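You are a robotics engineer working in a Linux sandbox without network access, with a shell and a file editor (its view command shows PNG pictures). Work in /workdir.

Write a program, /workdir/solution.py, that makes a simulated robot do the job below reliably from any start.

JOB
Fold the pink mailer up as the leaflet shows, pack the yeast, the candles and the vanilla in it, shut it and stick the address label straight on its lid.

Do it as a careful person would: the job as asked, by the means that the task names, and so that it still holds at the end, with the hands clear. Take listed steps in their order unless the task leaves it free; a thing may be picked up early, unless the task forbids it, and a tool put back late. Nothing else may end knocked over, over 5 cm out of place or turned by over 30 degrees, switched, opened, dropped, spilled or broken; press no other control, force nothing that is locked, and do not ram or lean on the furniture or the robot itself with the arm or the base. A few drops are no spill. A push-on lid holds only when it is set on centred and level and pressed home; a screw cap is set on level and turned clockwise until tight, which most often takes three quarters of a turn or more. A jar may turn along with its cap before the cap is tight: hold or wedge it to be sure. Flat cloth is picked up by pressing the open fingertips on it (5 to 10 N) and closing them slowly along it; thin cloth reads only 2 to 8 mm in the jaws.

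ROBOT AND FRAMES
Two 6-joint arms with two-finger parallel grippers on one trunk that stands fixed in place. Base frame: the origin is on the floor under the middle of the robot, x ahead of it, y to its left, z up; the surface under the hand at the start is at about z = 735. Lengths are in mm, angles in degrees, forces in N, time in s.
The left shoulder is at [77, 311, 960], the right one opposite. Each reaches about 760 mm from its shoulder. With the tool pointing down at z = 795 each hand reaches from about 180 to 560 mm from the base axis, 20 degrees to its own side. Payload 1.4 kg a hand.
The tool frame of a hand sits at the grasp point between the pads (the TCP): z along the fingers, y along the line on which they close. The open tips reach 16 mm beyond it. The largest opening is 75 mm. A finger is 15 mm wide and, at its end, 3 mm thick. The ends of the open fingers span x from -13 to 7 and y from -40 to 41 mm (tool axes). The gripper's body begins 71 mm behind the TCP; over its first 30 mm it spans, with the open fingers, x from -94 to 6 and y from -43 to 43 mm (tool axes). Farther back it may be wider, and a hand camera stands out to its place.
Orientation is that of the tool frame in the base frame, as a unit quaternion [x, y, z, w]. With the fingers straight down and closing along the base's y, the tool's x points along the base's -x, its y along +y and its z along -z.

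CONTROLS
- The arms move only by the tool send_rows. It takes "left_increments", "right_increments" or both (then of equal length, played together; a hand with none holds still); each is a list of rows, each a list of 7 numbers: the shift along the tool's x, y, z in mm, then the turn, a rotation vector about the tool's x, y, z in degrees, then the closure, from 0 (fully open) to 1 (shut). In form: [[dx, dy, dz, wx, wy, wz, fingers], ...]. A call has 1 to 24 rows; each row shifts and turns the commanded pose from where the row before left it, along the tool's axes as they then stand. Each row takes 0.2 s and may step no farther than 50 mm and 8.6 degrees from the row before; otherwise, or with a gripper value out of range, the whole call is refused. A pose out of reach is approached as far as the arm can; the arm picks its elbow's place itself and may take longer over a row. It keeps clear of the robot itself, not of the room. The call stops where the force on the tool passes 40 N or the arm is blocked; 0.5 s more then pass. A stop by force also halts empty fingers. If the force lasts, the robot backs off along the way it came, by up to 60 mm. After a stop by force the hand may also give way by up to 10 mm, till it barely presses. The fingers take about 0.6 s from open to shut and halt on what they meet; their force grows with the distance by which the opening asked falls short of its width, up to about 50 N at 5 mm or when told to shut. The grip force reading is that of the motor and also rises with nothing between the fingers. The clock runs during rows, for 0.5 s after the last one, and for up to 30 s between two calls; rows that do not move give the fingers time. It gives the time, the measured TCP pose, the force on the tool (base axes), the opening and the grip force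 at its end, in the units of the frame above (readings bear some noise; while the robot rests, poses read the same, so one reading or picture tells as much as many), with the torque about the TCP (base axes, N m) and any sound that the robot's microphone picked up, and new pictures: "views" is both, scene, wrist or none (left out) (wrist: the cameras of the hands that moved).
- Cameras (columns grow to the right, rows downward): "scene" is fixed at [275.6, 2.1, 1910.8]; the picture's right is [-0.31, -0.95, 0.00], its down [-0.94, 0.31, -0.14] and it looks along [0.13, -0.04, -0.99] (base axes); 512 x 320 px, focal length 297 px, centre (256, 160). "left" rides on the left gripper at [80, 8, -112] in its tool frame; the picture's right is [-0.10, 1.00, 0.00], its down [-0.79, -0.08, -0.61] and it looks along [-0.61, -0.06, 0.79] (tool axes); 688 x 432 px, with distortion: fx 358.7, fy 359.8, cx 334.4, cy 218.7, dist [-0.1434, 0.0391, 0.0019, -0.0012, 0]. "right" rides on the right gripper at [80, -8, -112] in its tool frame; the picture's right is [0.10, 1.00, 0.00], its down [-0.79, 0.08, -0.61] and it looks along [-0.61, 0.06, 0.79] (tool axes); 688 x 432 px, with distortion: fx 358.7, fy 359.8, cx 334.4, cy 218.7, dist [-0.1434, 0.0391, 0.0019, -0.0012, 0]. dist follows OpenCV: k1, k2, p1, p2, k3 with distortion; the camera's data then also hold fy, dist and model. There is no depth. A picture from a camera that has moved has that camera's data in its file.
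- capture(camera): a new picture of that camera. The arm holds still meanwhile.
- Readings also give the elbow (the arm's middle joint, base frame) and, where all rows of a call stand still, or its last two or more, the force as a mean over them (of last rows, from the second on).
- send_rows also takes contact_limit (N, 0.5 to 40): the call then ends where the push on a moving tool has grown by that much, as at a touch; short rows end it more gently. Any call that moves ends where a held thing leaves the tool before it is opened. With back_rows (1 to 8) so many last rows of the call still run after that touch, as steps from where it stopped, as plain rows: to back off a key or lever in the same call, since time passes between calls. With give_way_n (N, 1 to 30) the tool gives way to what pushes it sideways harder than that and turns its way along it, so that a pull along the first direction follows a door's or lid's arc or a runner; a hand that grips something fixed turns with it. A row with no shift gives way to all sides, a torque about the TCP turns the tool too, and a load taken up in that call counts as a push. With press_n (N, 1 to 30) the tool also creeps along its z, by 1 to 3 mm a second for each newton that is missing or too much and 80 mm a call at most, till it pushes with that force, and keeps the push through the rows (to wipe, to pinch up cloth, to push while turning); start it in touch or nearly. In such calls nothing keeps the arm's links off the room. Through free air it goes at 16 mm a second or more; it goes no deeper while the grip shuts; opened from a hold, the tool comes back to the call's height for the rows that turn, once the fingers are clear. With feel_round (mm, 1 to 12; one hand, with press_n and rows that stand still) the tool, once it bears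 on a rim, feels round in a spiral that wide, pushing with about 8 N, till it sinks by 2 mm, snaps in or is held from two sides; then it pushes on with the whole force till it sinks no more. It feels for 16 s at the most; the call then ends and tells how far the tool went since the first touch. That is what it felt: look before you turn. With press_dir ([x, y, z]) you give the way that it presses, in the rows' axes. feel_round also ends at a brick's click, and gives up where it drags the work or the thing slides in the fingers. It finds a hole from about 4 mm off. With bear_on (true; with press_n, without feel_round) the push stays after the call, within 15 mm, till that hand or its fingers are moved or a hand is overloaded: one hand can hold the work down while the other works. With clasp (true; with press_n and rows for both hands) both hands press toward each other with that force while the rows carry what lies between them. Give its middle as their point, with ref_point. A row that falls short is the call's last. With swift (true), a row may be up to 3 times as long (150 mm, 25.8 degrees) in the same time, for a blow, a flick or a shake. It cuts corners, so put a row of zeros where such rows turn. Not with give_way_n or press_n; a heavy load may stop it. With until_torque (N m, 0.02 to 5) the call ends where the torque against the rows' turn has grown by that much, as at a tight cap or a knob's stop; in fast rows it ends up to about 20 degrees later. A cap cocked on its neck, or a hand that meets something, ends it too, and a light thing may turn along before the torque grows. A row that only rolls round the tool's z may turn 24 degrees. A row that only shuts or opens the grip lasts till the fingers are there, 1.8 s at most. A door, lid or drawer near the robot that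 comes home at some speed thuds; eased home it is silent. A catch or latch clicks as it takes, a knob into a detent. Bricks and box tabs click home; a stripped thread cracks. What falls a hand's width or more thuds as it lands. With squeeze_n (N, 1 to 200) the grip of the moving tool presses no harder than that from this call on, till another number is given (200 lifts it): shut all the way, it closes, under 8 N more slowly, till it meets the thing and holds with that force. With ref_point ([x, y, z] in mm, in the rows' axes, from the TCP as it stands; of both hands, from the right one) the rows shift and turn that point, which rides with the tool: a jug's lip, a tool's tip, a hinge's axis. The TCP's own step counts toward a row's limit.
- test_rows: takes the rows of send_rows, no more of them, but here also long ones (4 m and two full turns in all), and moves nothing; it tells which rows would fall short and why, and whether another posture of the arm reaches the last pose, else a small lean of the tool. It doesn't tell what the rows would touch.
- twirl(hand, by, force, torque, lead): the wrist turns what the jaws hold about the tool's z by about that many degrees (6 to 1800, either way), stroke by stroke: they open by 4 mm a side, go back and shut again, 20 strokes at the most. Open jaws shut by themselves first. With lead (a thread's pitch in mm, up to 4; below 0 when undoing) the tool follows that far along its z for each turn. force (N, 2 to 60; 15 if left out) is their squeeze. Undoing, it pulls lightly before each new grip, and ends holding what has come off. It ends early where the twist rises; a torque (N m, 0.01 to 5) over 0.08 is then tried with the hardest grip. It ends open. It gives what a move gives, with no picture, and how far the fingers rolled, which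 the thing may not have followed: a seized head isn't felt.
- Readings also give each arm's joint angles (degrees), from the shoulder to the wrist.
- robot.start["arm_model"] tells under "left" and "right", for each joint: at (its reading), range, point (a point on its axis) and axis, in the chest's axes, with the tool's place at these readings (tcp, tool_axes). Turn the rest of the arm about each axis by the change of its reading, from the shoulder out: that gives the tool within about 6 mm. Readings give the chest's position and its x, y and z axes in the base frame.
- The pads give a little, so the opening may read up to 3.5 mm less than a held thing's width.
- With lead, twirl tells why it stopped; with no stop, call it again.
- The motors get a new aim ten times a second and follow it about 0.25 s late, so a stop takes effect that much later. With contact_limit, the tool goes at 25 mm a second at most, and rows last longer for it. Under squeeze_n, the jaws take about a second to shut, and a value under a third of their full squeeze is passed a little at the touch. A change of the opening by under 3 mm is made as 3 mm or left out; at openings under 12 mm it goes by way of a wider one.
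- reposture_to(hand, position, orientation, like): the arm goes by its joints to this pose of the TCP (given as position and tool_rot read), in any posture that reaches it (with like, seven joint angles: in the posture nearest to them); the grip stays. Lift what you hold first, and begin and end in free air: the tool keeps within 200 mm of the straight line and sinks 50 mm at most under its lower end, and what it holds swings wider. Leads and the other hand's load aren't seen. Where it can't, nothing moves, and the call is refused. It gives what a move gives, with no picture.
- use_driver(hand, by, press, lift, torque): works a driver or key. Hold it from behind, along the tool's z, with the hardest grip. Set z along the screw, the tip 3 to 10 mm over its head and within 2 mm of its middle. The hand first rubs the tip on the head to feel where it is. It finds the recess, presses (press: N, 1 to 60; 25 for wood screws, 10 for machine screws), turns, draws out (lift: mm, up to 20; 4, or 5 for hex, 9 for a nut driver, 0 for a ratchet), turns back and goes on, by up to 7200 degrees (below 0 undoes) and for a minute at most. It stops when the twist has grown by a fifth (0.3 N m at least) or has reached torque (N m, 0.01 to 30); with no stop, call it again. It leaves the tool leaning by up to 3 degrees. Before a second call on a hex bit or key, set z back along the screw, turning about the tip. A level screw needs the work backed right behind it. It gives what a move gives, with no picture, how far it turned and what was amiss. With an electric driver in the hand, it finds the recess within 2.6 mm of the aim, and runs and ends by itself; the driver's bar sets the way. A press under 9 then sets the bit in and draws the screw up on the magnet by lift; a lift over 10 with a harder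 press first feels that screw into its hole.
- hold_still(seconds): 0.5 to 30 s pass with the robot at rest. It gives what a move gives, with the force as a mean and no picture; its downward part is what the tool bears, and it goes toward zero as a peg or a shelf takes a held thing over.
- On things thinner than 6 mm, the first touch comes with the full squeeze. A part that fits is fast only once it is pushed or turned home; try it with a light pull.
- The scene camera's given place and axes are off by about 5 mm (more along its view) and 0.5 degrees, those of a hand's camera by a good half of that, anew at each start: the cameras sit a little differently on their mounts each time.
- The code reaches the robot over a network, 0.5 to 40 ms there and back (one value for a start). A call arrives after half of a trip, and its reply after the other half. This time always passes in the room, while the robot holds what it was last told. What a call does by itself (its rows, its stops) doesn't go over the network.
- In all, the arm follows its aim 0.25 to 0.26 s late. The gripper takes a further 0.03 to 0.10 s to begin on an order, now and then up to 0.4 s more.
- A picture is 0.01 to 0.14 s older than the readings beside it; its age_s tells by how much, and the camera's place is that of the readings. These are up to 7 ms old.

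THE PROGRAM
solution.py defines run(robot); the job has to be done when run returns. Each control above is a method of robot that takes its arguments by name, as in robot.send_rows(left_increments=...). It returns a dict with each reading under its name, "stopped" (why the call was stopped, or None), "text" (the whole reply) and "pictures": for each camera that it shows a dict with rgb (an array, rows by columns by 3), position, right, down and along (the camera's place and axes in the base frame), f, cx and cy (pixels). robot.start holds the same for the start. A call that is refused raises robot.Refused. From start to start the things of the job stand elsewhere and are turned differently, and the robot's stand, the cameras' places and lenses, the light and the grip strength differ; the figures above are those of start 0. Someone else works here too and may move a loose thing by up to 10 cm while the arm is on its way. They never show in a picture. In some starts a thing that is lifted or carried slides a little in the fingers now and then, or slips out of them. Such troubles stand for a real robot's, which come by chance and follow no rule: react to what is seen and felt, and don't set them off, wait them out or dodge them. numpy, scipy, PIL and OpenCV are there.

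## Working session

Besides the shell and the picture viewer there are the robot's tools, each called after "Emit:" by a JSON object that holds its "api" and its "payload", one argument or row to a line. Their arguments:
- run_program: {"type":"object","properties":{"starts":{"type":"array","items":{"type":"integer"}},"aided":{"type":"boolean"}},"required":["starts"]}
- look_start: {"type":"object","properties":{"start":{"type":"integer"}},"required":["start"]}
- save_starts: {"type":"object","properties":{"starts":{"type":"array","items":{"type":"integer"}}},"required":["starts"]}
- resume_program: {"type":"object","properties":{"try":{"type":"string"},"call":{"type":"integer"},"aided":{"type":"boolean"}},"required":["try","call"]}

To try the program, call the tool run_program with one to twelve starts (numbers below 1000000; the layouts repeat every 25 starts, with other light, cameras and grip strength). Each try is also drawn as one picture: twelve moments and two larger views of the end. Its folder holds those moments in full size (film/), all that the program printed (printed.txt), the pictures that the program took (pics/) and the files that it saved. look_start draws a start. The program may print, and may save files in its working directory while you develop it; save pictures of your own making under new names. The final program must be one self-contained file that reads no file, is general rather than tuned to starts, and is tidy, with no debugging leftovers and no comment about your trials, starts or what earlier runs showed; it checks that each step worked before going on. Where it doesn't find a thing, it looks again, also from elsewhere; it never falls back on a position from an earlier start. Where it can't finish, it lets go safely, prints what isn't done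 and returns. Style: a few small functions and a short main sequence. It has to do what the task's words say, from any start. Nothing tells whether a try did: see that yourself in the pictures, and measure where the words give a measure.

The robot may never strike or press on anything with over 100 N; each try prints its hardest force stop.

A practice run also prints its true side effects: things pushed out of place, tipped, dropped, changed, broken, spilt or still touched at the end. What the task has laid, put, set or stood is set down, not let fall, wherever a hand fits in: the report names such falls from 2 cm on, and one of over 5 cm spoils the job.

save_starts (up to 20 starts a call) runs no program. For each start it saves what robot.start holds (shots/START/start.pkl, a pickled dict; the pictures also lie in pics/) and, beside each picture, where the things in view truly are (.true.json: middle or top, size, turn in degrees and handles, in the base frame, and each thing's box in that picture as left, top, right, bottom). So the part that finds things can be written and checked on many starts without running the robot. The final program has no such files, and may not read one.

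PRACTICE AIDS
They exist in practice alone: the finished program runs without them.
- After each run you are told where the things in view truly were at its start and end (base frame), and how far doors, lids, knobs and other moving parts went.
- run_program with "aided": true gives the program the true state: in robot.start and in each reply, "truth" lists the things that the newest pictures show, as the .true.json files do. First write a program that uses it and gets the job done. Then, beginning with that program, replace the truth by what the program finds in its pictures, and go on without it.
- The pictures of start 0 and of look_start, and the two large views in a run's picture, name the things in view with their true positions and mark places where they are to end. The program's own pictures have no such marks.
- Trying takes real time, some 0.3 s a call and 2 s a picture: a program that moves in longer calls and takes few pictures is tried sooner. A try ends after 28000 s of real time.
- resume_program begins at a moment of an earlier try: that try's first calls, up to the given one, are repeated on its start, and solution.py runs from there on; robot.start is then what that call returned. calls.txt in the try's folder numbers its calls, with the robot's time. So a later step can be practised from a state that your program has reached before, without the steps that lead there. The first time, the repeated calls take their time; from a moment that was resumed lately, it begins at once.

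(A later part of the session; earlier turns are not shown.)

Emit:
{"api": "run_program", "payload": {
  "starts": [246,221,46,96,121,146,1011,33],
  "aided": true
}}

```text
start 246: the program ran to its end; ended at 1071 s after 701 calls; force stops 0; side effects: none; picture: runs/114_start246/film.png
truly, at the start (base frame, mm): pink mailer middle [421.0, -56.0, 736.0], turned -98.0 degrees; yeast middle [366.0, 287.0, 745.0], turned -111.0 degrees; pink mailer inside top [425.0, -57.0, 738.0], turned -98.0 degrees; candles middle [562.0, 166.0, 744.0], turned -168.0 degrees; vanilla middle [502.0, 378.0, 744.0], turned 163.0 degrees; address label middle [392.0, -428.0, 810.0], turned -68.0 degrees; pink mailer left inner wall middle [449.0, 150.0, 736.0], turned to 0.0 degrees (shut 90.0, open 0.0); pink mailer left wall top middle [444.0, 113.0, 736.0], turned to 0.0 degrees (shut 90.0, open 0.0); pink mailer left front ear middle [344.0, 78.0, 736.0], turned to -0.0 degrees (shut 90.0, open 0.0); pink mailer left outer wall middle [439.0, 76.0, 736.0], turned to 0.0 degrees (shut 90.0, open 0.0); label feeder middle [429.0, -413.0, 772.0], turned -68.0 degrees; pink mailer left back ear middle [531.0, 53.0, 736.0], turned to 0.0 degrees (shut 90.0, open 0.0); pink mailer right inner wall middle [393.0, -262.0, 736.0], turned to 0.0 degrees (shut 90.0, open 0.0); pink mailer front wall middle [326.0, -43.0, 736.0], turned to 0.0 degrees (shut 90.0, open 0.0); pink mailer right wall top middle [398.0, -225.0, 736.0], turned to 0.0 degrees (shut 90.0, open 0.0); pink mailer left lid wing middle [625.0, 30.0, 736.0], turned to 0.0 degrees (shut 90.0, open 0.0)
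truly, at the end (base frame, mm): pink mailer middle [446.0, 17.0, 736.0], turned -92.0 degrees; yeast middle [563.0, 336.0, 745.0], turned -90.0 degrees; pink mailer inside top [450.0, 17.0, 738.0], turned -92.0 degrees; candles middle [428.0, 413.0, 744.0], turned -88.0 degrees; vanilla middle [472.0, 338.0, 744.0], turned 90.0 degrees; address label middle [392.0, -428.0, 810.0], turned -68.0 degrees; pink mailer right inner wall middle [441.0, -189.0, 749.0], turned to 21.4 degrees (shut 90.0, open 0.0); pink mailer right lid wing middle [511.0, -98.0, 866.0], turned to 0.2 degrees (shut 90.0, open 0.0); pink mailer left wall top middle [449.0, 112.0, 805.0], turned to 91.1 degrees (shut 90.0, open 0.0); pink mailer left lid wing middle [517.0, 128.0, 866.0], turned to 0.1 degrees (shut 90.0, open 0.0); pink mailer right wall top middle [442.0, -154.0, 737.0], turned to 0.5 degrees (shut 90.0, open 0.0); pink mailer left front ear middle [414.0, 113.0, 771.0], turned to 89.5 degrees (shut 90.0, open 0.0); pink mailer right front ear middle [408.0, -78.0, 771.0], turned to 89.1 degrees (shut 90.0, open 0.0); label feeder middle [429.0, -413.0, 772.0], turned -68.0 degrees; pink mailer left outer wall middle [449.0, 115.0, 771.0], turned to 89.6 degrees (shut 90.0, open 0.0); pink mailer right outer wall middle [443.0, -116.0, 737.0], turned to 0.1 degrees (shut 90.0, open 0.0)
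truly, parts that move: pink mailer left inner wall turns from 90 (shut) to 0 (open) degrees: 0 at the start, 0 to 136.8 on the way, 88.3 at the end; pink mailer left wall top turns from 90 (shut) to 0 (open) degrees: 0 at the start, -0.4 to 91.9 on the way, 91.1 at the end; pink mailer left front ear turns from 90 (shut) to 0 (open) degrees: -0 at the start, -18.5 to 154.3 on the way, 89.5 at the end; pink mailer left outer wall turns from 90 (shut) to 0 (open) degrees: 0 at the start, -0.1 to 90.5 on the way, 89.6 at the end; pink mailer left back ear turns from 90 (shut) to 0 (open) degrees: 0 at the start, -1.4 to 152.4 on the way, 89.5 at the end; pink mailer right inner wall turns from 90 (shut) to 0 (open) degrees: 0 at the start, 0 to 45.2 on the way, 21.4 at the end; pink mailer front wall turns from 90 (shut) to 0 (open) degrees: 0 at the start, 0 to 143.1 on the way, 87.8 at the end; pink mailer right wall top turns from 90 (shut) to 0 (open) degrees: 0 at the start, -0.2 to 0.5 on the way, 0.5 at the end

start 221: the program ran to its end; ended at 1068 s after 704 calls; force stops 0; side effects: none; picture: runs/114_start221/film.png
truly, at the start (base frame, mm): pink mailer middle [421.0, -56.0, 736.0], turned -98.0 degrees; yeast middle [366.0, 287.0, 745.0], turned -111.0 degrees; pink mailer inside top [425.0, -57.0, 738.0], turned -98.0 degrees; candles middle [562.0, 166.0, 744.0], turned -168.0 degrees; vanilla middle [502.0, 378.0, 744.0], turned 163.0 degrees; address label middle [392.0, -428.0, 810.0], turned -68.0 degrees; pink mailer right front ear middle [310.0, -165.0, 736.0], turned to -0.0 degrees (shut 90.0, open 0.0); pink mailer left front ear middle [344.0, 78.0, 736.0], turned to -0.0 degrees (shut 90.0, open 0.0); pink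 mailer front wall middle [326.0, -43.0, 736.0], turned to 0.0 degrees (shut 90.0, open 0.0); pink mailer right outer wall middle [403.0, -188.0, 736.0], turned to 0.0 degrees (shut 90.0, open 0.0); pink mailer left inner wall middle [449.0, 150.0, 736.0], turned to 0.0 degrees (shut 90.0, open 0.0); pink mailer left wall top middle [444.0, 113.0, 736.0], turned to 0.0 degrees (shut 90.0, open 0.0); pink mailer right wall top middle [398.0, -225.0, 736.0], turned to 0.0 degrees (shut 90.0, open 0.0); pink mailer left outer wall middle [439.0, 76.0, 736.0], turned to 0.0 degrees (shut 90.0, open 0.0); pink mailer right inner wall middle [393.0, -262.0, 736.0], turned to 0.0 degrees (shut 90.0, open 0.0); pink mailer right back ear middle [498.0, -190.0, 736.0], turned to 0.0 degrees (shut 90.0, open 0.0)
truly, at the end (base frame, mm): pink mailer middle [450.0, 16.0, 736.0], turned -92.0 degrees; yeast middle [560.0, 334.0, 745.0], turned -90.0 degrees; pink mailer inside top [454.0, 16.0, 738.0], turned -92.0 degrees; candles middle [436.0, 412.0, 744.0], turned -89.0 degrees; vanilla middle [471.0, 336.0, 744.0], turned 90.0 degrees; address label middle [392.0, -428.0, 810.0], turned -68.0 degrees; pink mailer right inner wall middle [442.0, -190.0, 747.0], turned to 17.1 degrees (shut 90.0, open 0.0); pink mailer right lid wing middle [513.0, -99.0, 866.0], turned to 0.3 degrees (shut 90.0, open 0.0); pink mailer right wall top middle [443.0, -155.0, 737.0], turned to 0.5 degrees (shut 90.0, open 0.0); pink mailer left wall top middle [453.0, 111.0, 805.0], turned to 91.5 degrees (shut 90.0, open 0.0); pink mailer left lid wing middle [521.0, 126.0, 866.0], turned to 0.7 degrees (shut 90.0, open 0.0); label feeder middle [429.0, -413.0, 772.0], turned -68.0 degrees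; pink mailer left front ear middle [418.0, 112.0, 771.0], turned to 89.5 degrees (shut 90.0, open 0.0); pink mailer right front ear middle [411.0, -78.0, 771.0], turned to 88.6 degrees (shut 90.0, open 0.0); pink mailer right outer wall middle [444.0, -117.0, 737.0], turned to 0.1 degrees (shut 90.0, open 0.0); pink mailer left outer wall middle [453.0, 115.0, 771.0], turned to 89.6 degrees (shut 90.0, open 0.0)
truly, parts that move: pink mailer right front ear turns from 90 (shut) to 0 (open) degrees: -0 at the start, -13.6 to 154.1 on the way, 88.6 at the end; pink mailer left front ear turns from 90 (shut) to 0 (open) degrees: -0 at the start, -13.6 to 154.2 on the way, 89.5 at the end; pink mailer front wall turns from 90 (shut) to 0 (open) degrees: 0 at the start, 0 to 141.5 on the way, 87.8 at the end; pink mailer right outer wall turns from 90 (shut) to 0 (open) degrees: 0 at the start, -1.2 to 2.2 on the way, 0.1 at the end; pink mailer left inner wall turns from 90 (shut) to 0 (open) degrees: 0 at the start, 0 to 136.1 on the way, 87.9 at the end; pink mailer left wall top turns from 90 (shut) to 0 (open) degrees: 0 at the start, -0.9 to 92.1 on the way, 91.5 at the end; pink mailer right wall top turns from 90 (shut) to 0 (open) degrees: 0 at the start, -0.9 to 0.6 on the way, 0.5 at the end; pink mailer left outer wall turns from 90 (shut) to 0 (open) degrees: 0 at the start, 0 to 90.4 on the way, 89.6 at the end

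start 46: the program ran to its end; ended at 1047 s after 692 calls; force stops 0; side effects: none; picture: runs/114_start46/film.png
truly, at the start (base frame, mm): pink mailer middle [421.0, -56.0, 736.0], turned -98.0 degrees; yeast middle [366.0, 287.0, 745.0], turned -111.0 degrees; pink mailer inside top [425.0, -57.0, 738.0], turned -98.0 degrees; candles middle [562.0, 166.0, 744.0], turned -168.0 degrees; vanilla middle [502.0, 378.0, 744.0], turned 163.0 degrees; address label middle [392.0, -428.0, 810.0], turned -68.0 degrees; pink mailer right front ear middle [310.0, -165.0, 736.0], turned to -0.0 degrees (shut 90.0, open 0.0); pink mailer front wall middle [326.0, -43.0, 736.0], turned to 0.0 degrees (shut 90.0, open 0.0); pink mailer right outer wall middle [403.0, -188.0, 736.0], turned to 0.0 degrees (shut 90.0, open 0.0); pink mailer right wall top middle [398.0, -225.0, 736.0], turned to 0.0 degrees (shut 90.0, open 0.0); pink mailer left front ear middle [344.0, 78.0, 736.0], turned to -0.0 degrees (shut 90.0, open 0.0); pink mailer right inner wall middle [393.0, -262.0, 736.0], turned to 0.0 degrees (shut 90.0, open 0.0); pink mailer left outer wall middle [439.0, 76.0, 736.0], turned to 0.0 degrees (shut 90.0, open 0.0); pink mailer right back ear middle [498.0, -190.0, 736.0], turned to 0.0 degrees (shut 90.0, open 0.0); pink mailer back wall middle [516.0, -69.0, 736.0], turned to -0.0 degrees (shut 90.0, open 0.0); pink mailer left wall top middle [444.0, 113.0, 736.0], turned to 0.0 degrees (shut 90.0, open 0.0)
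truly, at the end (base frame, mm): pink mailer middle [446.0, 17.0, 736.0], turned -92.0 degrees; yeast middle [559.0, 335.0, 745.0], turned -90.0 degrees; pink mailer inside top [450.0, 16.0, 738.0], turned -92.0 degrees; candles middle [438.0, 410.0, 744.0], turned -88.0 degrees; vanilla middle [468.0, 336.0, 744.0], turned 91.0 degrees; address label middle [392.0, -428.0, 810.0], turned -68.0 degrees; pink mailer right inner wall middle [439.0, -189.0, 749.0], turned to 21.0 degrees (shut 90.0, open 0.0); pink mailer right lid wing middle [510.0, -99.0, 866.0], turned to -0.1 degrees (shut 90.0, open 0.0); pink mailer left wall top middle [449.0, 112.0, 805.0], turned to 91.9 degrees (shut 90.0, open 0.0); pink mailer left lid wing middle [518.0, 127.0, 866.0], turned to 0.1 degrees (shut 90.0, open 0.0); pink mailer right wall top middle [440.0, -154.0, 737.0], turned to 0.4 degrees (shut 90.0, open 0.0); pink mailer left front ear middle [414.0, 113.0, 771.0], turned to 89.5 degrees (shut 90.0, open 0.0); label feeder middle [429.0, -413.0, 772.0], turned -68.0 degrees; pink mailer right front ear middle [408.0, -77.0, 771.0], turned to 89.2 degrees (shut 90.0, open 0.0); pink mailer left outer wall middle [450.0, 115.0, 771.0], turned to 89.6 degrees (shut 90.0, open 0.0); pink mailer right outer wall middle [441.0, -116.0, 737.0], turned to 0.1 degrees (shut 90.0, open 0.0)
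truly, parts that move: pink mailer right front ear turns from 90 (shut) to 0 (open) degrees: -0 at the start, -13.1 to 155 on the way, 89.2 at the end; pink mailer front wall turns from 90 (shut) to 0 (open) degrees: 0 at the start, 0 to 141.3 on the way, 87.8 at the end; pink mailer right outer wall turns from 90 (shut) to 0 (open) degrees: 0 at the start, -1.1 to 2.2 on the way, 0.1 at the end; pink mailer right wall top turns from 90 (shut) to 0 (open) degrees: 0 at the start, -0.1 to 0.4 on the way, 0.4 at the end; pink mailer left front ear turns from 90 (shut) to 0 (open) degrees: -0 at the start, -13.1 to 155 on the way, 89.5 at the end; pink mailer right inner wall turns from 90 (shut) to 0 (open) degrees: 0 at the start, 0 to 45.1 on the way, 21 at the end; pink mailer left outer wall turns from 90 (shut) to 0 (open) degrees: 0 at the start, 0 to 90.5 on the way, 89.6 at the end; pink mailer right back ear turns from 90 (shut) to 0 (open) degrees: 0 at the start, -1.6 to 153.1 on the way, 87.3 at the end

start 96: the program ran to its end; ended at 1189 s after 757 calls; force stops 0; side effects: none; picture: runs/114_start96/film.png
truly, at the start (base frame, mm): pink mailer middle [421.0, -56.0, 736.0], turned -98.0 degrees; yeast middle [366.0, 287.0, 745.0], turned -111.0 degrees; pink mailer inside top [425.0, -57.0, 738.0], turned -98.0 degrees; candles middle [562.0, 166.0, 744.0], turned -168.0 degrees; vanilla middle [502.0, 378.0, 744.0], turned 163.0 degrees; address label middle [392.0, -428.0, 810.0], turned -68.0 degrees; pink mailer right front ear middle [310.0, -165.0, 736.0], turned to -0.0 degrees (shut 90.0, open 0.0); pink mailer front wall middle [326.0, -43.0, 736.0], turned to 0.0 degrees (shut 90.0, open 0.0); pink mailer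 right outer wall middle [403.0, -188.0, 736.0], turned to 0.0 degrees (shut 90.0, open 0.0); pink mailer left front ear middle [344.0, 78.0, 736.0], turned to -0.0 degrees (shut 90.0, open 0.0); pink mailer right wall top middle [398.0, -225.0, 736.0], turned to 0.0 degrees (shut 90.0, open 0.0); pink mailer right inner wall middle [393.0, -262.0, 736.0], turned to 0.0 degrees (shut 90.0, open 0.0); pink mailer left inner wall middle [449.0, 150.0, 736.0], turned to 0.0 degrees (shut 90.0, open 0.0); pink mailer left wall top middle [444.0, 113.0, 736.0], turned to 0.0 degrees (shut 90.0, open 0.0); pink mailer left outer wall middle [439.0, 76.0, 736.0], turned to 0.0 degrees (shut 90.0, open 0.0); pink mailer right back ear middle [498.0, -190.0, 736.0], turned to 0.0 degrees (shut 90.0, open 0.0)
truly, at the end (base frame, mm): pink mailer middle [448.0, 17.0, 736.0], turned -93.0 degrees; yeast middle [562.0, 336.0, 745.0], turned -90.0 degrees; pink mailer inside top [452.0, 16.0, 738.0], turned -93.0 degrees; candles middle [436.0, 412.0, 744.0], turned -89.0 degrees; vanilla middle [472.0, 335.0, 744.0], turned 89.0 degrees; address label middle [392.0, -428.0, 810.0], turned -68.0 degrees; pink mailer right inner wall middle [437.0, -189.0, 749.0], turned to 21.4 degrees (shut 90.0, open 0.0); pink mailer right lid wing middle [507.0, -100.0, 866.0], turned to 0.4 degrees (shut 90.0, open 0.0); pink mailer right wall top middle [439.0, -154.0, 737.0], turned to 0.4 degrees (shut 90.0, open 0.0); pink mailer left wall top middle [453.0, 112.0, 805.0], turned to 90.7 degrees (shut 90.0, open 0.0); pink mailer left lid wing middle [520.0, 126.0, 866.0], turned to -0.0 degrees (shut 90.0, open 0.0); pink mailer left front ear middle [418.0, 113.0, 771.0], turned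 to 89.5 degrees (shut 90.0, open 0.0); label feeder middle [429.0, -413.0, 772.0], turned -68.0 degrees; pink mailer right front ear middle [408.0, -77.0, 771.0], turned to 89.1 degrees (shut 90.0, open 0.0); pink mailer left outer wall middle [453.0, 115.0, 771.0], turned to 89.6 degrees (shut 90.0, open 0.0); pink mailer right outer wall middle [441.0, -116.0, 737.0], turned to 0.1 degrees (shut 90.0, open 0.0)
truly, parts that move: pink mailer right front ear turns from 90 (shut) to 0 (open) degrees: -0 at the start, -25.3 to 154.5 on the way, 89.1 at the end; pink mailer front wall turns from 90 (shut) to 0 (open) degrees: 0 at the start, 0 to 145.7 on the way, 87.9 at the end; pink mailer right outer wall turns from 90 (shut) to 0 (open) degrees: 0 at the start, -1.1 to 2.2 on the way, 0.1 at the end; pink mailer left front ear turns from 90 (shut) to 0 (open) degrees: -0 at the start, -25.3 to 154.9 on the way, 89.5 at the end; pink mailer right wall top turns from 90 (shut) to 0 (open) degrees: 0 at the start, -0.1 to 0.5 on the way, 0.4 at the end; pink mailer right inner wall turns from 90 (shut) to 0 (open) degrees: 0 at the start, 0 to 45.2 on the way, 21.4 at the end; pink mailer left inner wall turns from 90 (shut) to 0 (open) degrees: 0 at the start, 0 to 136 on the way, 88.7 at the end; pink mailer left wall top turns from 90 (shut) to 0 (open) degrees: 0 at the start, -0.1 to 91.6 on the way, 90.7 at the end

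start 121: the program ran to its end; ended at 1030 s after 676 calls; force stops 0; side effects: none; picture: runs/114_start121/film.png
truly, at the start (base frame, mm): pink mailer middle [421.0, -56.0, 736.0], turned -98.0 degrees; yeast middle [366.0, 287.0, 745.0], turned -111.0 degrees; pink mailer inside top [425.0, -57.0, 738.0], turned -98.0 degrees; candles middle [562.0, 166.0, 744.0], turned -168.0 degrees; vanilla middle [502.0, 378.0, 744.0], turned 163.0 degrees; address label middle [392.0, -428.0, 810.0], turned -68.0 degrees; label feeder middle [429.0, -413.0, 772.0], turned -68.0 degrees; pink mailer right inner wall middle [393.0, -262.0, 736.0], turned to 0.0 degrees (shut 90.0, open 0.0); pink mailer right wall top middle [398.0, -225.0, 736.0], turned to 0.0 degrees (shut 90.0, open 0.0); pink mailer right front ear middle [310.0, -165.0, 736.0], turned to -0.0 degrees (shut 90.0, open 0.0); pink mailer right outer wall middle [403.0, -188.0, 736.0], turned to 0.0 degrees (shut 90.0, open 0.0); pink mailer right back ear middle [498.0, -190.0, 736.0], turned to 0.0 degrees (shut 90.0, open 0.0)
truly, at the end (base frame, mm): pink mailer middle [422.0, 17.0, 736.0], turned -95.0 degrees; yeast middle [565.0, 335.0, 745.0], turned -90.0 degrees; pink mailer inside top [426.0, 16.0, 738.0], turned -95.0 degrees; candles middle [434.0, 410.0, 744.0], turned -90.0 degrees; vanilla middle [477.0, 336.0, 744.0], turned 90.0 degrees; address label middle [392.0, -428.0, 810.0], turned -68.0 degrees; pink mailer right inner wall middle [403.0, -188.0, 750.0], turned to 21.2 degrees (shut 90.0, open 0.0); pink mailer right lid wing middle [477.0, -102.0, 866.0], turned to -0.0 degrees (shut 90.0, open 0.0); pink mailer left wall top middle [431.0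, 112.0, 805.0], turned to 91.4 degrees (shut 90.0, open 0.0); pink mailer right wall top middle [407.0, -153.0, 737.0], turned to 0.7 degrees (shut 90.0, open 0.0); pink mailer left lid wing middle [498.0, 123.0, 866.0], turned to 0.5 degrees (shut 90.0, open 0.0); pink mailer left front ear middle [396.0, 115.0, 771.0], turned to 89.5 degrees (shut 90.0, open 0.0); pink mailer right front ear middle [379.0, -75.0, 771.0], turned to 89.3 degrees (shut 90.0, open 0.0); pink mailer left outer wall middle [432.0, 115.0, 771.0], turned to 89.6 degrees (shut 90.0, open 0.0); pink mailer right outer wall middle [410.0, -116.0, 737.0], turned to 0.1 degrees (shut 90.0, open 0.0); pink mailer left inner wall middle [431.0, 108.0, 771.0], turned to 88.0 degrees (shut 90.0, open 0.0)
truly, parts that move: pink mailer right inner wall turns from 90 (shut) to 0 (open) degrees: 0 at the start, 0 to 45.1 on the way, 21.2 at the end; pink mailer right wall top turns from 90 (shut) to 0 (open) degrees: 0 at the start, -0.2 to 0.7 on the way, 0.7 at the end; pink mailer right front ear turns from 90 (shut) to 0 (open) degrees: -0 at the start, -11.2 to 155.1 on the way, 89.3 at the end; pink mailer right outer wall turns from 90 (shut) to 0 (open) degrees: 0 at the start, 0 to 2.2 on the way, 0.1 at the end; pink mailer right back ear turns from 90 (shut) to 0 (open) degrees: 0 at the start, -1.6 to 153.6 on the way, 87.4 at the end; pink mailer front wall turns from 90 (shut) to 0 (open) degrees: 0 at the start, 0 to 140.4 on the way, 87.8 at the end; pink mailer back wall turns from 90 (shut) to 0 (open) degrees: -0 at the start, -0 to 110.6 on the way, 88 at the end; pink mailer left outer wall turns from 90 (shut) to 0 (open) degrees: 0 at the start, -0.8 to 90.4 on the way, 89.6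 at the end

start 146: the program ran to its end; ended at 1017 s after 665 calls; force stops 0; side effects: none; picture: runs/114_start146/film.png
truly, at the start (base frame, mm): pink mailer middle [421.0, -56.0, 736.0], turned -98.0 degrees; yeast middle [366.0, 287.0, 745.0], turned -111.0 degrees; pink mailer inside top [425.0, -57.0, 738.0], turned -98.0 degrees; candles middle [562.0, 166.0, 744.0], turned -168.0 degrees; vanilla middle [502.0, 378.0, 744.0], turned 163.0 degrees; address label middle [392.0, -428.0, 810.0], turned -68.0 degrees; pink mailer right front ear middle [310.0, -165.0, 736.0], turned to -0.0 degrees (shut 90.0, open 0.0); pink mailer front wall middle [326.0, -43.0, 736.0], turned to 0.0 degrees (shut 90.0, open 0.0); pink mailer right outer wall middle [403.0, -188.0, 736.0], turned to 0.0 degrees (shut 90.0, open 0.0); pink mailer right wall top middle [398.0, -225.0, 736.0], turned to 0.0 degrees (shut 90.0, open 0.0); pink mailer left inner wall middle [449.0, 150.0, 736.0], turned to 0.0 degrees (shut 90.0, open 0.0); pink mailer left front ear middle [344.0, 78.0, 736.0], turned to -0.0 degrees (shut 90.0, open 0.0); pink mailer left wall top middle [444.0, 113.0, 736.0], turned to 0.0 degrees (shut 90.0, open 0.0); pink mailer right inner wall middle [393.0, -262.0, 736.0], turned to 0.0 degrees (shut 90.0, open 0.0); pink mailer left outer wall middle [439.0, 76.0, 736.0], turned to 0.0 degrees (shut 90.0, open 0.0); pink mailer right back ear middle [498.0, -190.0, 736.0], turned to 0.0 degrees (shut 90.0, open 0.0)
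truly, at the end (base frame, mm): pink mailer middle [425.0, 21.0, 736.0], turned -95.0 degrees; yeast middle [555.0, 338.0, 745.0], turned -90.0 degrees; pink mailer inside top [429.0, 20.0, 738.0], turned -95.0 degrees; candles middle [439.0, 411.0, 744.0], turned -90.0 degrees; vanilla middle [464.0, 338.0, 744.0], turned 90.0 degrees; address label middle [392.0, -428.0, 810.0], turned -68.0 degrees; pink mailer right inner wall middle [408.0, -184.0, 750.0], turned to 21.7 degrees (shut 90.0, open 0.0); pink mailer right lid wing middle [482.0, -97.0, 866.0], turned to -0.0 degrees (shut 90.0, open 0.0); pink mailer left wall top middle [433.0, 115.0, 805.0], turned to 91.4 degrees (shut 90.0, open 0.0); pink mailer left lid wing middle [501.0, 128.0, 866.0], turned to 0.4 degrees (shut 90.0, open 0.0); pink mailer right wall top middle [411.0, -150.0, 737.0], turned to 0.7 degrees (shut 90.0, open 0.0); pink mailer left front ear middle [398.0, 118.0, 771.0], turned to 89.5 degrees (shut 90.0, open 0.0); pink mailer right front ear middle [382.0, -71.0, 771.0], turned to 89.6 degrees (shut 90.0, open 0.0); pink mailer left outer wall middle [433.0, 119.0, 771.0], turned to 89.6 degrees (shut 90.0, open 0.0); pink mailer right outer wall middle [414.0, -112.0, 737.0], turned to 0.0 degrees (shut 90.0, open 0.0); pink mailer left inner wall middle [433.0, 112.0, 771.0], turned to 88.0 degrees (shut 90.0, open 0.0)
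truly, parts that move: pink mailer right front ear turns from 90 (shut) to 0 (open) degrees: -0 at the start, -11.3 to 155.5 on the way, 89.6 at the end; pink mailer front wall turns from 90 (shut) to 0 (open) degrees: 0 at the start, 0 to 140.4 on the way, 87.8 at the end; pink mailer right outer wall turns from 90 (shut) to 0 (open) degrees: 0 at the start, -0.1 to 2.2 on the way, 0 at the end; pink mailer right wall top turns from 90 (shut) to 0 (open) degrees: 0 at the start, -0.1 to 0.7 on the way, 0.7 at the end; pink mailer left inner wall turns from 90 (shut) to 0 (open) degrees: 0 at the start, 0 to 135.5 on the way, 88 at the end; pink mailer left front ear turns from 90 (shut) to 0 (open) degrees: -0 at the start, -11.3 to 153.3 on the way, 89.5 at the end; pink mailer left wall top turns from 90 (shut) to 0 (open) degrees: 0 at the start, 0 to 92.1 on the way, 91.4 at the end; pink mailer right inner wall turns from 90 (shut) to 0 (open) degrees: 0 at the start, 0 to 45.9 on the way, 21.7 at the end

start 1011: the program ran to its end; ended at 1193 s after 685 calls; force stops 0; side effects: none; picture: runs/114_start1011/film.png
truly, at the start (base frame, mm): pink mailer middle [397.0, -89.0, 736.0], turned -116.0 degrees; yeast middle [420.0, 229.0, 745.0], turned 170.0 degrees; pink mailer inside top [401.0, -91.0, 738.0], turned -116.0 degrees; candles middle [587.0, 216.0, 744.0], turned 68.0 degrees; vanilla middle [386.0, 410.0, 744.0], turned -99.0 degrees; address label middle [536.0, -382.0, 810.0], turned -97.0 degrees; pink mailer front wall middle [311.0, -47.0, 736.0], turned to 0.0 degrees (shut 90.0, open 0.0); pink mailer right front ear middle [258.0, -157.0, 736.0], turned to -0.0 degrees (shut 90.0, open 0.0); pink mailer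 right outer wall middle [338.0, -208.0, 736.0], turned to 0.0 degrees (shut 90.0, open 0.0); pink mailer right wall top middle [322.0, -242.0, 736.0], turned to 0.0 degrees (shut 90.0, open 0.0); pink mailer left front ear middle [366.0, 63.0, 736.0], turned to -0.0 degrees (shut 90.0, open 0.0); pink mailer back wall middle [483.0, -131.0, 736.0], turned to -0.0 degrees (shut 90.0, open 0.0); pink mailer right inner wall middle [305.0, -276.0, 736.0], turned to 0.0 degrees (shut 90.0, open 0.0); pink mailer right back ear middle [428.0, -241.0, 736.0], turned to 0.0 degrees (shut 90.0, open 0.0); pink mailer left outer wall middle [456.0, 30.0, 736.0], turned to 0.0 degrees (shut 90.0, open 0.0); pink mailer left wall top middle [472.0, 64.0, 736.0], turned to 0.0 degrees (shut 90.0, open 0.0)
truly, at the end (base frame, mm): pink mailer middle [420.0, 23.0, 736.0], turned -96.0 degrees; yeast middle [485.0, 344.0, 745.0], turned -90.0 degrees; pink mailer inside top [424.0, 23.0, 738.0], turned -96.0 degrees; candles middle [595.0, 343.0, 744.0], turned 90.0 degrees; vanilla middle [386.0, 410.0, 744.0], turned -99.0 degrees; address label middle [536.0, -382.0, 810.0], turned -97.0 degrees; pink mailer right inner wall middle [398.0, -181.0, 749.0], turned to 21.4 degrees (shut 90.0, open 0.0); pink mailer right lid wing middle [475.0, -97.0, 866.0], turned to 0.0 degrees (shut 90.0, open 0.0); pink mailer right wall top middle [401.0, -147.0, 737.0], turned to 0.4 degrees (shut 90.0, open 0.0); pink mailer right front ear middle [375.0, -68.0, 771.0], turned to 89.5 degrees (shut 90.0, open 0.0); pink mailer right outer wall middle [406.0, -109.0, 737.0], turned to 0.1 degrees (shut 90.0, open 0.0); pink mailer right back ear middle [445.0, -76.0, 771.0], turned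 to 87.7 degrees (shut 90.0, open 0.0); pink mailer tuck flap middle [491.0, 15.0, 956.0], turned to 1.3 degrees (shut 90.0, open 0.0); pink mailer lid middle [488.0, 16.0, 865.0], turned to 0.1 degrees (shut 90.0, open 0.0); pink mailer front wall middle [358.0, 30.0, 771.0], turned to 88.0 degrees (shut 90.0, open 0.0); label feeder middle [576.0, -387.0, 772.0], turned -97.0 degrees
truly, parts that move: pink mailer front wall turns from 90 (shut) to 0 (open) degrees: 0 at the start, 0 to 144.9 on the way, 88 at the end; pink mailer right front ear turns from 90 (shut) to 0 (open) degrees: -0 at the start, -23.3 to 155.1 on the way, 89.5 at the end; pink mailer right outer wall turns from 90 (shut) to 0 (open) degrees: 0 at the start, -0.1 to 2.2 on the way, 0.1 at the end; pink mailer right wall top turns from 90 (shut) to 0 (open) degrees: 0 at the start, 0 to 2 on the way, 0.4 at the end; pink mailer left front ear turns from 90 (shut) to 0 (open) degrees: -0 at the start, -23.3 to 154.3 on the way, 89.5 at the end; pink mailer back wall turns from 90 (shut) to 0 (open) degrees: -0 at the start, -0 to 111 on the way, 87.3 at the end; pink mailer right inner wall turns from 90 (shut) to 0 (open) degrees: 0 at the start, 0 to 45.3 on the way, 21.4 at the end; pink mailer right back ear turns from 90 (shut) to 0 (open) degrees: 0 at the start, -1.6 to 155 on the way, 87.7 at the end

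start 33: the program ran to its end; ended at 938 s after 614 calls; force stops 0; side effects: none; picture: runs/114_start33/film.png
truly, at the start (base frame, mm): pink mailer middle [411.0, -176.0, 736.0], turned -78.0 degrees; yeast middle [304.0, 128.0, 745.0], turned -82.0 degrees; pink mailer inside top [415.0, -175.0, 738.0], turned -78.0 degrees; candles middle [416.0, 163.0, 744.0], turned 112.0 degrees; vanilla middle [461.0, 253.0, 744.0], turned -14.0 degrees; address label middle [552.0, -428.0, 810.0], turned -102.0 degrees; pink mailer front wall middle [317.0, -196.0, 736.0], turned to 0.0 degrees (shut 90.0, open 0.0); pink mailer right front ear middle [344.0, -315.0, 736.0], turned to -0.0 degrees (shut 90.0, open 0.0); pink mailer left inner wall middle [367.0, 28.0, 736.0], turned to 0.0 degrees (shut 90.0, open 0.0); pink mailer right outer wall middle [438.0, -306.0, 736.0], turned to 0.0 degrees (shut 90.0, open 0.0); pink mailer left wall top middle [375.0, -8.0, 736.0], turned to 0.0 degrees (shut 90.0, open 0.0); pink mailer right wall top middle [446.0, -343.0, 736.0], turned to 0.0 degrees (shut 90.0, open 0.0); pink mailer left outer wall middle [383.0, -46.0, 736.0], turned to 0.0 degrees (shut 90.0, open 0.0); pink mailer right inner wall middle [454.0, -379.0, 736.0], turned to 0.0 degrees (shut 90.0, open 0.0); pink mailer left front ear middle [292.0, -76.0, 736.0], turned to -0.0 degrees (shut 90.0, open 0.0); pink mailer back wall middle [505.0, -155.0, 736.0], turned to -0.0 degrees (shut 90.0, open 0.0)
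truly, at the end (base frame, mm): pink mailer middle [420.0, -14.0, 736.0], turned -91.0 degrees; yeast middle [422.0, 384.0, 745.0], turned -89.0 degrees; pink mailer inside top [424.0, -14.0, 738.0], turned -91.0 degrees; candles middle [522.0, 307.0, 744.0], turned 90.0 degrees; vanilla middle [421.0, 309.0, 744.0], turned -90.0 degrees; address label middle [552.0, -428.0, 810.0], turned -102.0 degrees; pink mailer right inner wall middle [416.0, -219.0, 749.0], turned to 21.0 degrees (shut 90.0, open 0.0); pink mailer right lid wing middle [485.0, -128.0, 866.0], turned to 0.1 degrees (shut 90.0, open 0.0); pink mailer right wall top middle [417.0, -184.0, 737.0], turned to 0.3 degrees (shut 90.0, open 0.0); pink mailer left wall top middle [422.0, 82.0, 805.0], turned to 92.0 degrees (shut 90.0, open 0.0); pink mailer left lid wing middle [489.0, 98.0, 866.0], turned to 0.0 degrees (shut 90.0, open 0.0); pink mailer left front ear middle [387.0, 82.0, 771.0], turned to 89.5 degrees (shut 90.0, open 0.0); pink mailer right front ear middle [383.0, -108.0, 771.0], turned to 89.6 degrees (shut 90.0, open 0.0); pink mailer right outer wall middle [417.0, -147.0, 737.0], turned to 0.2 degrees (shut 90.0, open 0.0); pink mailer left outer wall middle [422.0, 85.0, 771.0], turned to 89.6 degrees (shut 90.0, open 0.0); pink mailer left inner wall middle [422.0, 78.0, 771.0], turned to 87.4 degrees (shut 90.0, open 0.0)
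truly, parts that move: pink mailer front wall turns from 90 (shut) to 0 (open) degrees: 0 at the start, 0 to 140.9 on the way, 87.9 at the end; pink mailer right front ear turns from 90 (shut) to 0 (open) degrees: -0 at the start, -12.2 to 155.3 on the way, 89.6 at the end; pink mailer left inner wall turns from 90 (shut) to 0 (open) degrees: 0 at the start, 0 to 135.9 on the way, 87.4 at the end; pink mailer right outer wall turns from 90 (shut) to 0 (open) degrees: 0 at the start, -1.1 to 0.4 on the way, 0.2 at the end; pink mailer left wall top turns from 90 (shut) to 0 (open) degrees: 0 at the start, 0 to 92.8 on the way, 92 at the end; pink mailer right wall top turns from 90 (shut) to 0 (open) degrees: 0 at the start, -0.1 to 1.5 on the way, 0.3 at the end; pink mailer left outer wall turns from 90 (shut) to 0 (open) degrees: 0 at the start, -0.1 to 90.5 on the way, 89.6 at the end; pink mailer right inner wall turns from 90 (shut) to 0 (open) degrees: 0 at the start, 0 to 45.3 on the way, 21 at the end
```

```bash
cd /workdir && cat final.sh && diff -r src src_113; grep " home " runs/114_*/log.txt | head -60
```

```text
#!/bin/sh
# builds the tidy solution.py
cat src/a_core.py src/b_blank.py src/c_see.py src/c2_look.py src/d_fold.py src/d2_set.py src/e_pack.py src/f_lid.py src/g_label.py src/h_main.py src/i_run.py | grep -vE "^ *(show|tab|lab|cart|keep)\(|^ *print\('|self.force = " > solution.py
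python3 -c "compile(open('solution.py').read(),'solution.py','exec')"
diff -r src/d_fold.py src_113/d_fold.py
231,233c231,233
<         for out, press in ((0, 27), (-3, 30), (2, 31), (-3, 32), (0, 32)):  # rocking works tight tabs right home
<             bot.go(arm, *[at(19, out, press)] * 3, step=3)
<             tab(bot, arm, 'home')
---
>         bot.go(arm, at(19, 0, 27), step=3)
>         bot.wait(1.5)
>         tab(bot, arm, 'home')
runs/114_start1011/log.txt:  #662 home w 17.3 F [ 2.5 -1.2 21.5] at [-51.6  90.2  21.1] 89.6 91.2 88.2 tab 90.8 0.4 clicks 2
runs/114_start1011/log.txt:  #663 home w 17.6 F [ 0.   1.9 24.6] at [-54.1  88.6  17.9] 90.3 91.2 88.2 tab 90.8 0.3 clicks 2
runs/114_start1011/log.txt:  #664 home w 17.0 F [ 1.8 -5.  26.6] at [-53.1  91.3  17.8] 89.5 91.2 88.2 tab 90.8 0.4 clicks 2
runs/114_start1011/log.txt:  #665 home w 17.6 F [-0.4  1.6 30.4] at [-53.9  88.7  17.8] 90.3 91.2 88.2 tab 90.8 0.3 clicks 2
runs/114_start1011/log.txt:  #666 home w 17.3 F [ 0.4 -1.  29.6] at [-53.3  91.   17.5] 89.6 91.2 88.2 tab 90.8 0.4 clicks 2
runs/114_start121/log.txt:  #656 home w 17.0 F [ 3.5 -5.6 20.1] at [-57.7  88.3  17.9] 89.6 84.9 95.0 tab 91.4 1.2 clicks 2
runs/114_start121/log.txt:  #657 home w 17.3 F [ 4.4 -2.  23.7] at [-58.4  86.6  16.6] 89.6 91.9 88.5 tab 92.0 0.3 clicks 2
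runs/114_start121/log.txt:  #658 home w 16.8 F [ 4.2 -9.8 22.8] at [-59.9  88.   12.7] 89.5 92.3 88.1 tab 92.0 0.3 clicks 2
runs/114_start121/log.txt:  #659 home w 17.3 F [ 2.2 -1.5 26.2] at [-60.2  87.1  12.8] 89.6 92.2 88.0 tab 91.7 0.3 clicks 2
runs/114_start121/log.txt:  #660 home w 16.8 F [ 3.7 -7.5 24.3] at [-60.1  88.   12.7] 89.6 92.3 88.0 tab 91.9 0.3 clicks 2
runs/114_start146/log.txt:  #645 home w 16.9 F [ 1.9 -4.4 21. ] at [-60.5  88.4  17.3] 89.6 82.4 97.4 tab 91.3 1.5 clicks 2
runs/114_start146/log.txt:  #646 home w 17.2 F [ 2.4 -2.4 25.1] at [-60.9  87.4  15.4] 89.6 91.5 88.9 tab 92.0 0.4 clicks 2
runs/114_start146/log.txt:  #647 home w 16.5 F [  3.4 -10.1  22.3] at [-62.5  88.3  11.9] 89.5 92.1 88.1 tab 91.7 0.3 clicks 2
runs/114_start146/log.txt:  #648 home w 17.2 F [ 2.3 -2.  26.3] at [-62.4  87.8  12.7] 89.6 91.9 88.0 tab 91.4 0.3 clicks 2
runs/114_start146/log.txt:  #649 home w 16.7 F [ 3.3 -7.  26.4] at [-62.7  88.1  12.4] 89.5 92.1 88.0 tab 91.6 0.3 clicks 2
runs/114_start221/log.txt:  #684 home w 17.0 F [ 4.3 -3.7 20.6] at [-59.5  88.7  15.8] 89.6 91.8 88.5 tab 91.9 0.3 clicks 2
runs/114_start221/log.txt:  #685 home w 17.3 F [ 3.2 -2.1 24.5] at [-61.7  88.1  11.9] 89.6 91.8 88.5 tab 91.9 0.3 clicks 2
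runs/114_start221/log.txt:  #686 home w 16.7 F [ 4.4 -9.9 23.7] at [-61.2  89.   10.8] 89.5 92.1 87.9 tab 91.5 0.3 clicks 2
runs/114_start221/log.txt:  #687 home w 17.3 F [ 2.3 -2.  27.6] at [-61.6  88.9  11.2] 89.6 92.1 87.9 tab 91.5 0.3 clicks 2
runs/114_start221/log.txt:  #688 home w 17.0 F [ 4.8 -8.3 25.7] at [-61.1  89.7  11.1] 89.5 92.1 87.9 tab 91.5 0.3 clicks 2
runs/114_start246/log.txt:  #681 home w 17.0 F [ 3.1 -5.  21.3] at [-57.   88.7  16.6] 89.6 86.9 93.5 tab 92.0 0.9 clicks 2
runs/114_start246/log.txt:  #682 home w 17.2 F [ 3.2 -1.6 22.8] at [-58.9  88.1  14.1] 89.6 90.9 89.4 tab 91.9 0.4 clicks 2
runs/114_start246/log.txt:  #683 home w 16.6 F [  4.8 -10.1  24. ] at [-59.4  89.3  11.4] 89.5 91.8 88.3 tab 91.6 0.3 clicks 2
runs/114_start246/log.txt:  #684 home w 17.2 F [ 2.  -1.6 28.5] at [-59.6  88.3  11.6] 89.6 91.7 88.3 tab 91.5 0.3 clicks 2
runs/114_start246/log.txt:  #685 home w 16.8 F [ 3.3 -7.  26.5] at [-59.5  89.3  11.3] 89.5 91.9 88.3 tab 91.7 0.3 clicks 2
runs/114_start33/log.txt:  #594 home w 16.4 F [ 1.6 -3.5 23.7] at [-59.   92.1  15.5] 89.6 92.1 87.4 tab 90.9 0.3 clicks 2
runs/114_start33/log.txt:  #595 home w 16.7 F [-1.   0.7 31.5] at [-59.2  92.2  14.5] 89.6 92.1 87.4 tab 90.9 0.3 clicks 2
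runs/114_start33/log.txt:  #596 home w 15.8 F [ 1.  -8.5 30.5] at [-59.4  91.3  13.9] 89.5 92.3 87.4 tab 91.1 0.3 clicks 2
runs/114_start33/log.txt:  #597 home w 16.7 F [-1.2 -1.  33.7] at [-59.1  91.2  14.1] 89.6 92.2 87.4 tab 91.0 0.3 clicks 2
runs/114_start33/log.txt:  #598 home w 16.0 F [ 0.4 -5.3 32.4] at [-59.3  91.4  14. ] 89.5 92.2 87.4 tab 91.0 0.3 clicks 2
runs/114_start46/log.txt:  #672 home w 16.9 F [ 3.8 -3.9 20. ] at [-58.9  87.7  15.7] 89.5 91.9 87.5 tab 90.8 0.3 clicks 2
runs/114_start46/log.txt:  #673 home w 17.4 F [ 3.3 -1.2 24.3] at [-60.6  87.5  13.3] 89.6 91.9 87.5 tab 90.8 0.3 clicks 2
runs/114_start46/log.txt:  #674 home w 16.7 F [ 5.6 -9.3 23.1] at [-61.   87.7  10.8] 89.5 92.3 87.5 tab 91.3 0.3 clicks 2
runs/114_start46/log.txt:  #675 home w 17.4 F [ 1.4 -2.5 28.2] at [-61.2  87.6  11.3] 89.6 92.2 87.5 tab 91.1 0.3 clicks 2
runs/114_start46/log.txt:  #676 home w 16.7 F [ 3.1 -7.2 26.9] at [-61.1  88.5  10.9] 89.5 92.3 87.5 tab 91.3 0.3 clicks 2
runs/114_start96/log.txt:  #737 home w 17.0 F [ 4.6 -6.1 18.7] at [-59.5  87.3  16.2] 89.6 87.3 93.0 tab 91.9 0.9 clicks 2
runs/114_start96/log.txt:  #738 home w 17.3 F [ 3.7 -1.4 23. ] at [-60.6  85.6  14.2] 89.6 90.8 89.6 tab 92.0 0.4 clicks 2
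runs/114_start96/log.txt:  #739 home w 16.7 F [ 5.1 -8.8 23.4] at [-61.3  87.1  11.3] 89.5 91.5 88.7 tab 91.7 0.4 clicks 2
runs/114_start96/log.txt:  #740 home w 17.3 F [ 3.4 -3.3 26.8] at [-61.5  86.6  11.7] 89.6 91.4 88.7 tab 91.6 0.4 clicks 2
runs/114_start96/log.txt:  #741 home w 16.7 F [ 5.1 -8.2 26.1] at [-61.4  87.4  11.1] 89.5 91.6 88.7 tab 91.9 0.4 clicks 2
```

```bash
cd /workdir && sh final.sh && cp solution.py tmp/final_115.py && rm -rf src_115 && cp -r src src_115 && wc solution.py && diff solution.py tmp/final_113.py; grep -nE "truth|open\(|imwrite|start [0-9]|print\(" solution.py
```

```text
 1842 11197 81817 solution.py
1085,1086c1085,1086
<         for out, press in ((0, 27), (-3, 30), (2, 31), (-3, 32), (0, 32)):  # rocking works tight tabs right home
<             bot.go(arm, *[at(19, out, press)] * 3, step=3)
---
>         bot.go(arm, at(19, 0, 27), step=3)
>         bot.wait(1.5)
41:        print(f"A move failed ({trouble}); going on.")
596:    def footprint(self, state):
624:    def footprint(self, state):
1119:        others = [other.footprint(other.state) for other in (self.box, self.feeder, *self.cartons.values()) if other is not thing]
1120:        return cdist(thing.footprint(state), np.vstack(others)).min()
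1164:    table.station = vec(x, np.clip(table.feeder.footprint(table.feeder.state)[:, 1].max() + 350, *(bot.origin[1] + vec(-42, 25))), 0)
1173:        xs = box.footprint(state)[:, 0]
1343:        clear = min(carton.footprint(carton.state)[:, 1].min() - 290, carton.place.world(-190 * X)[1] - 215) > table.station[1]
1835:            print(f"Stopped: {trouble}. Not done: {', '.join(list(STEPS)[done:])}.")
1838:        print("The mailer is folded, packed, shut and labelled.")
```

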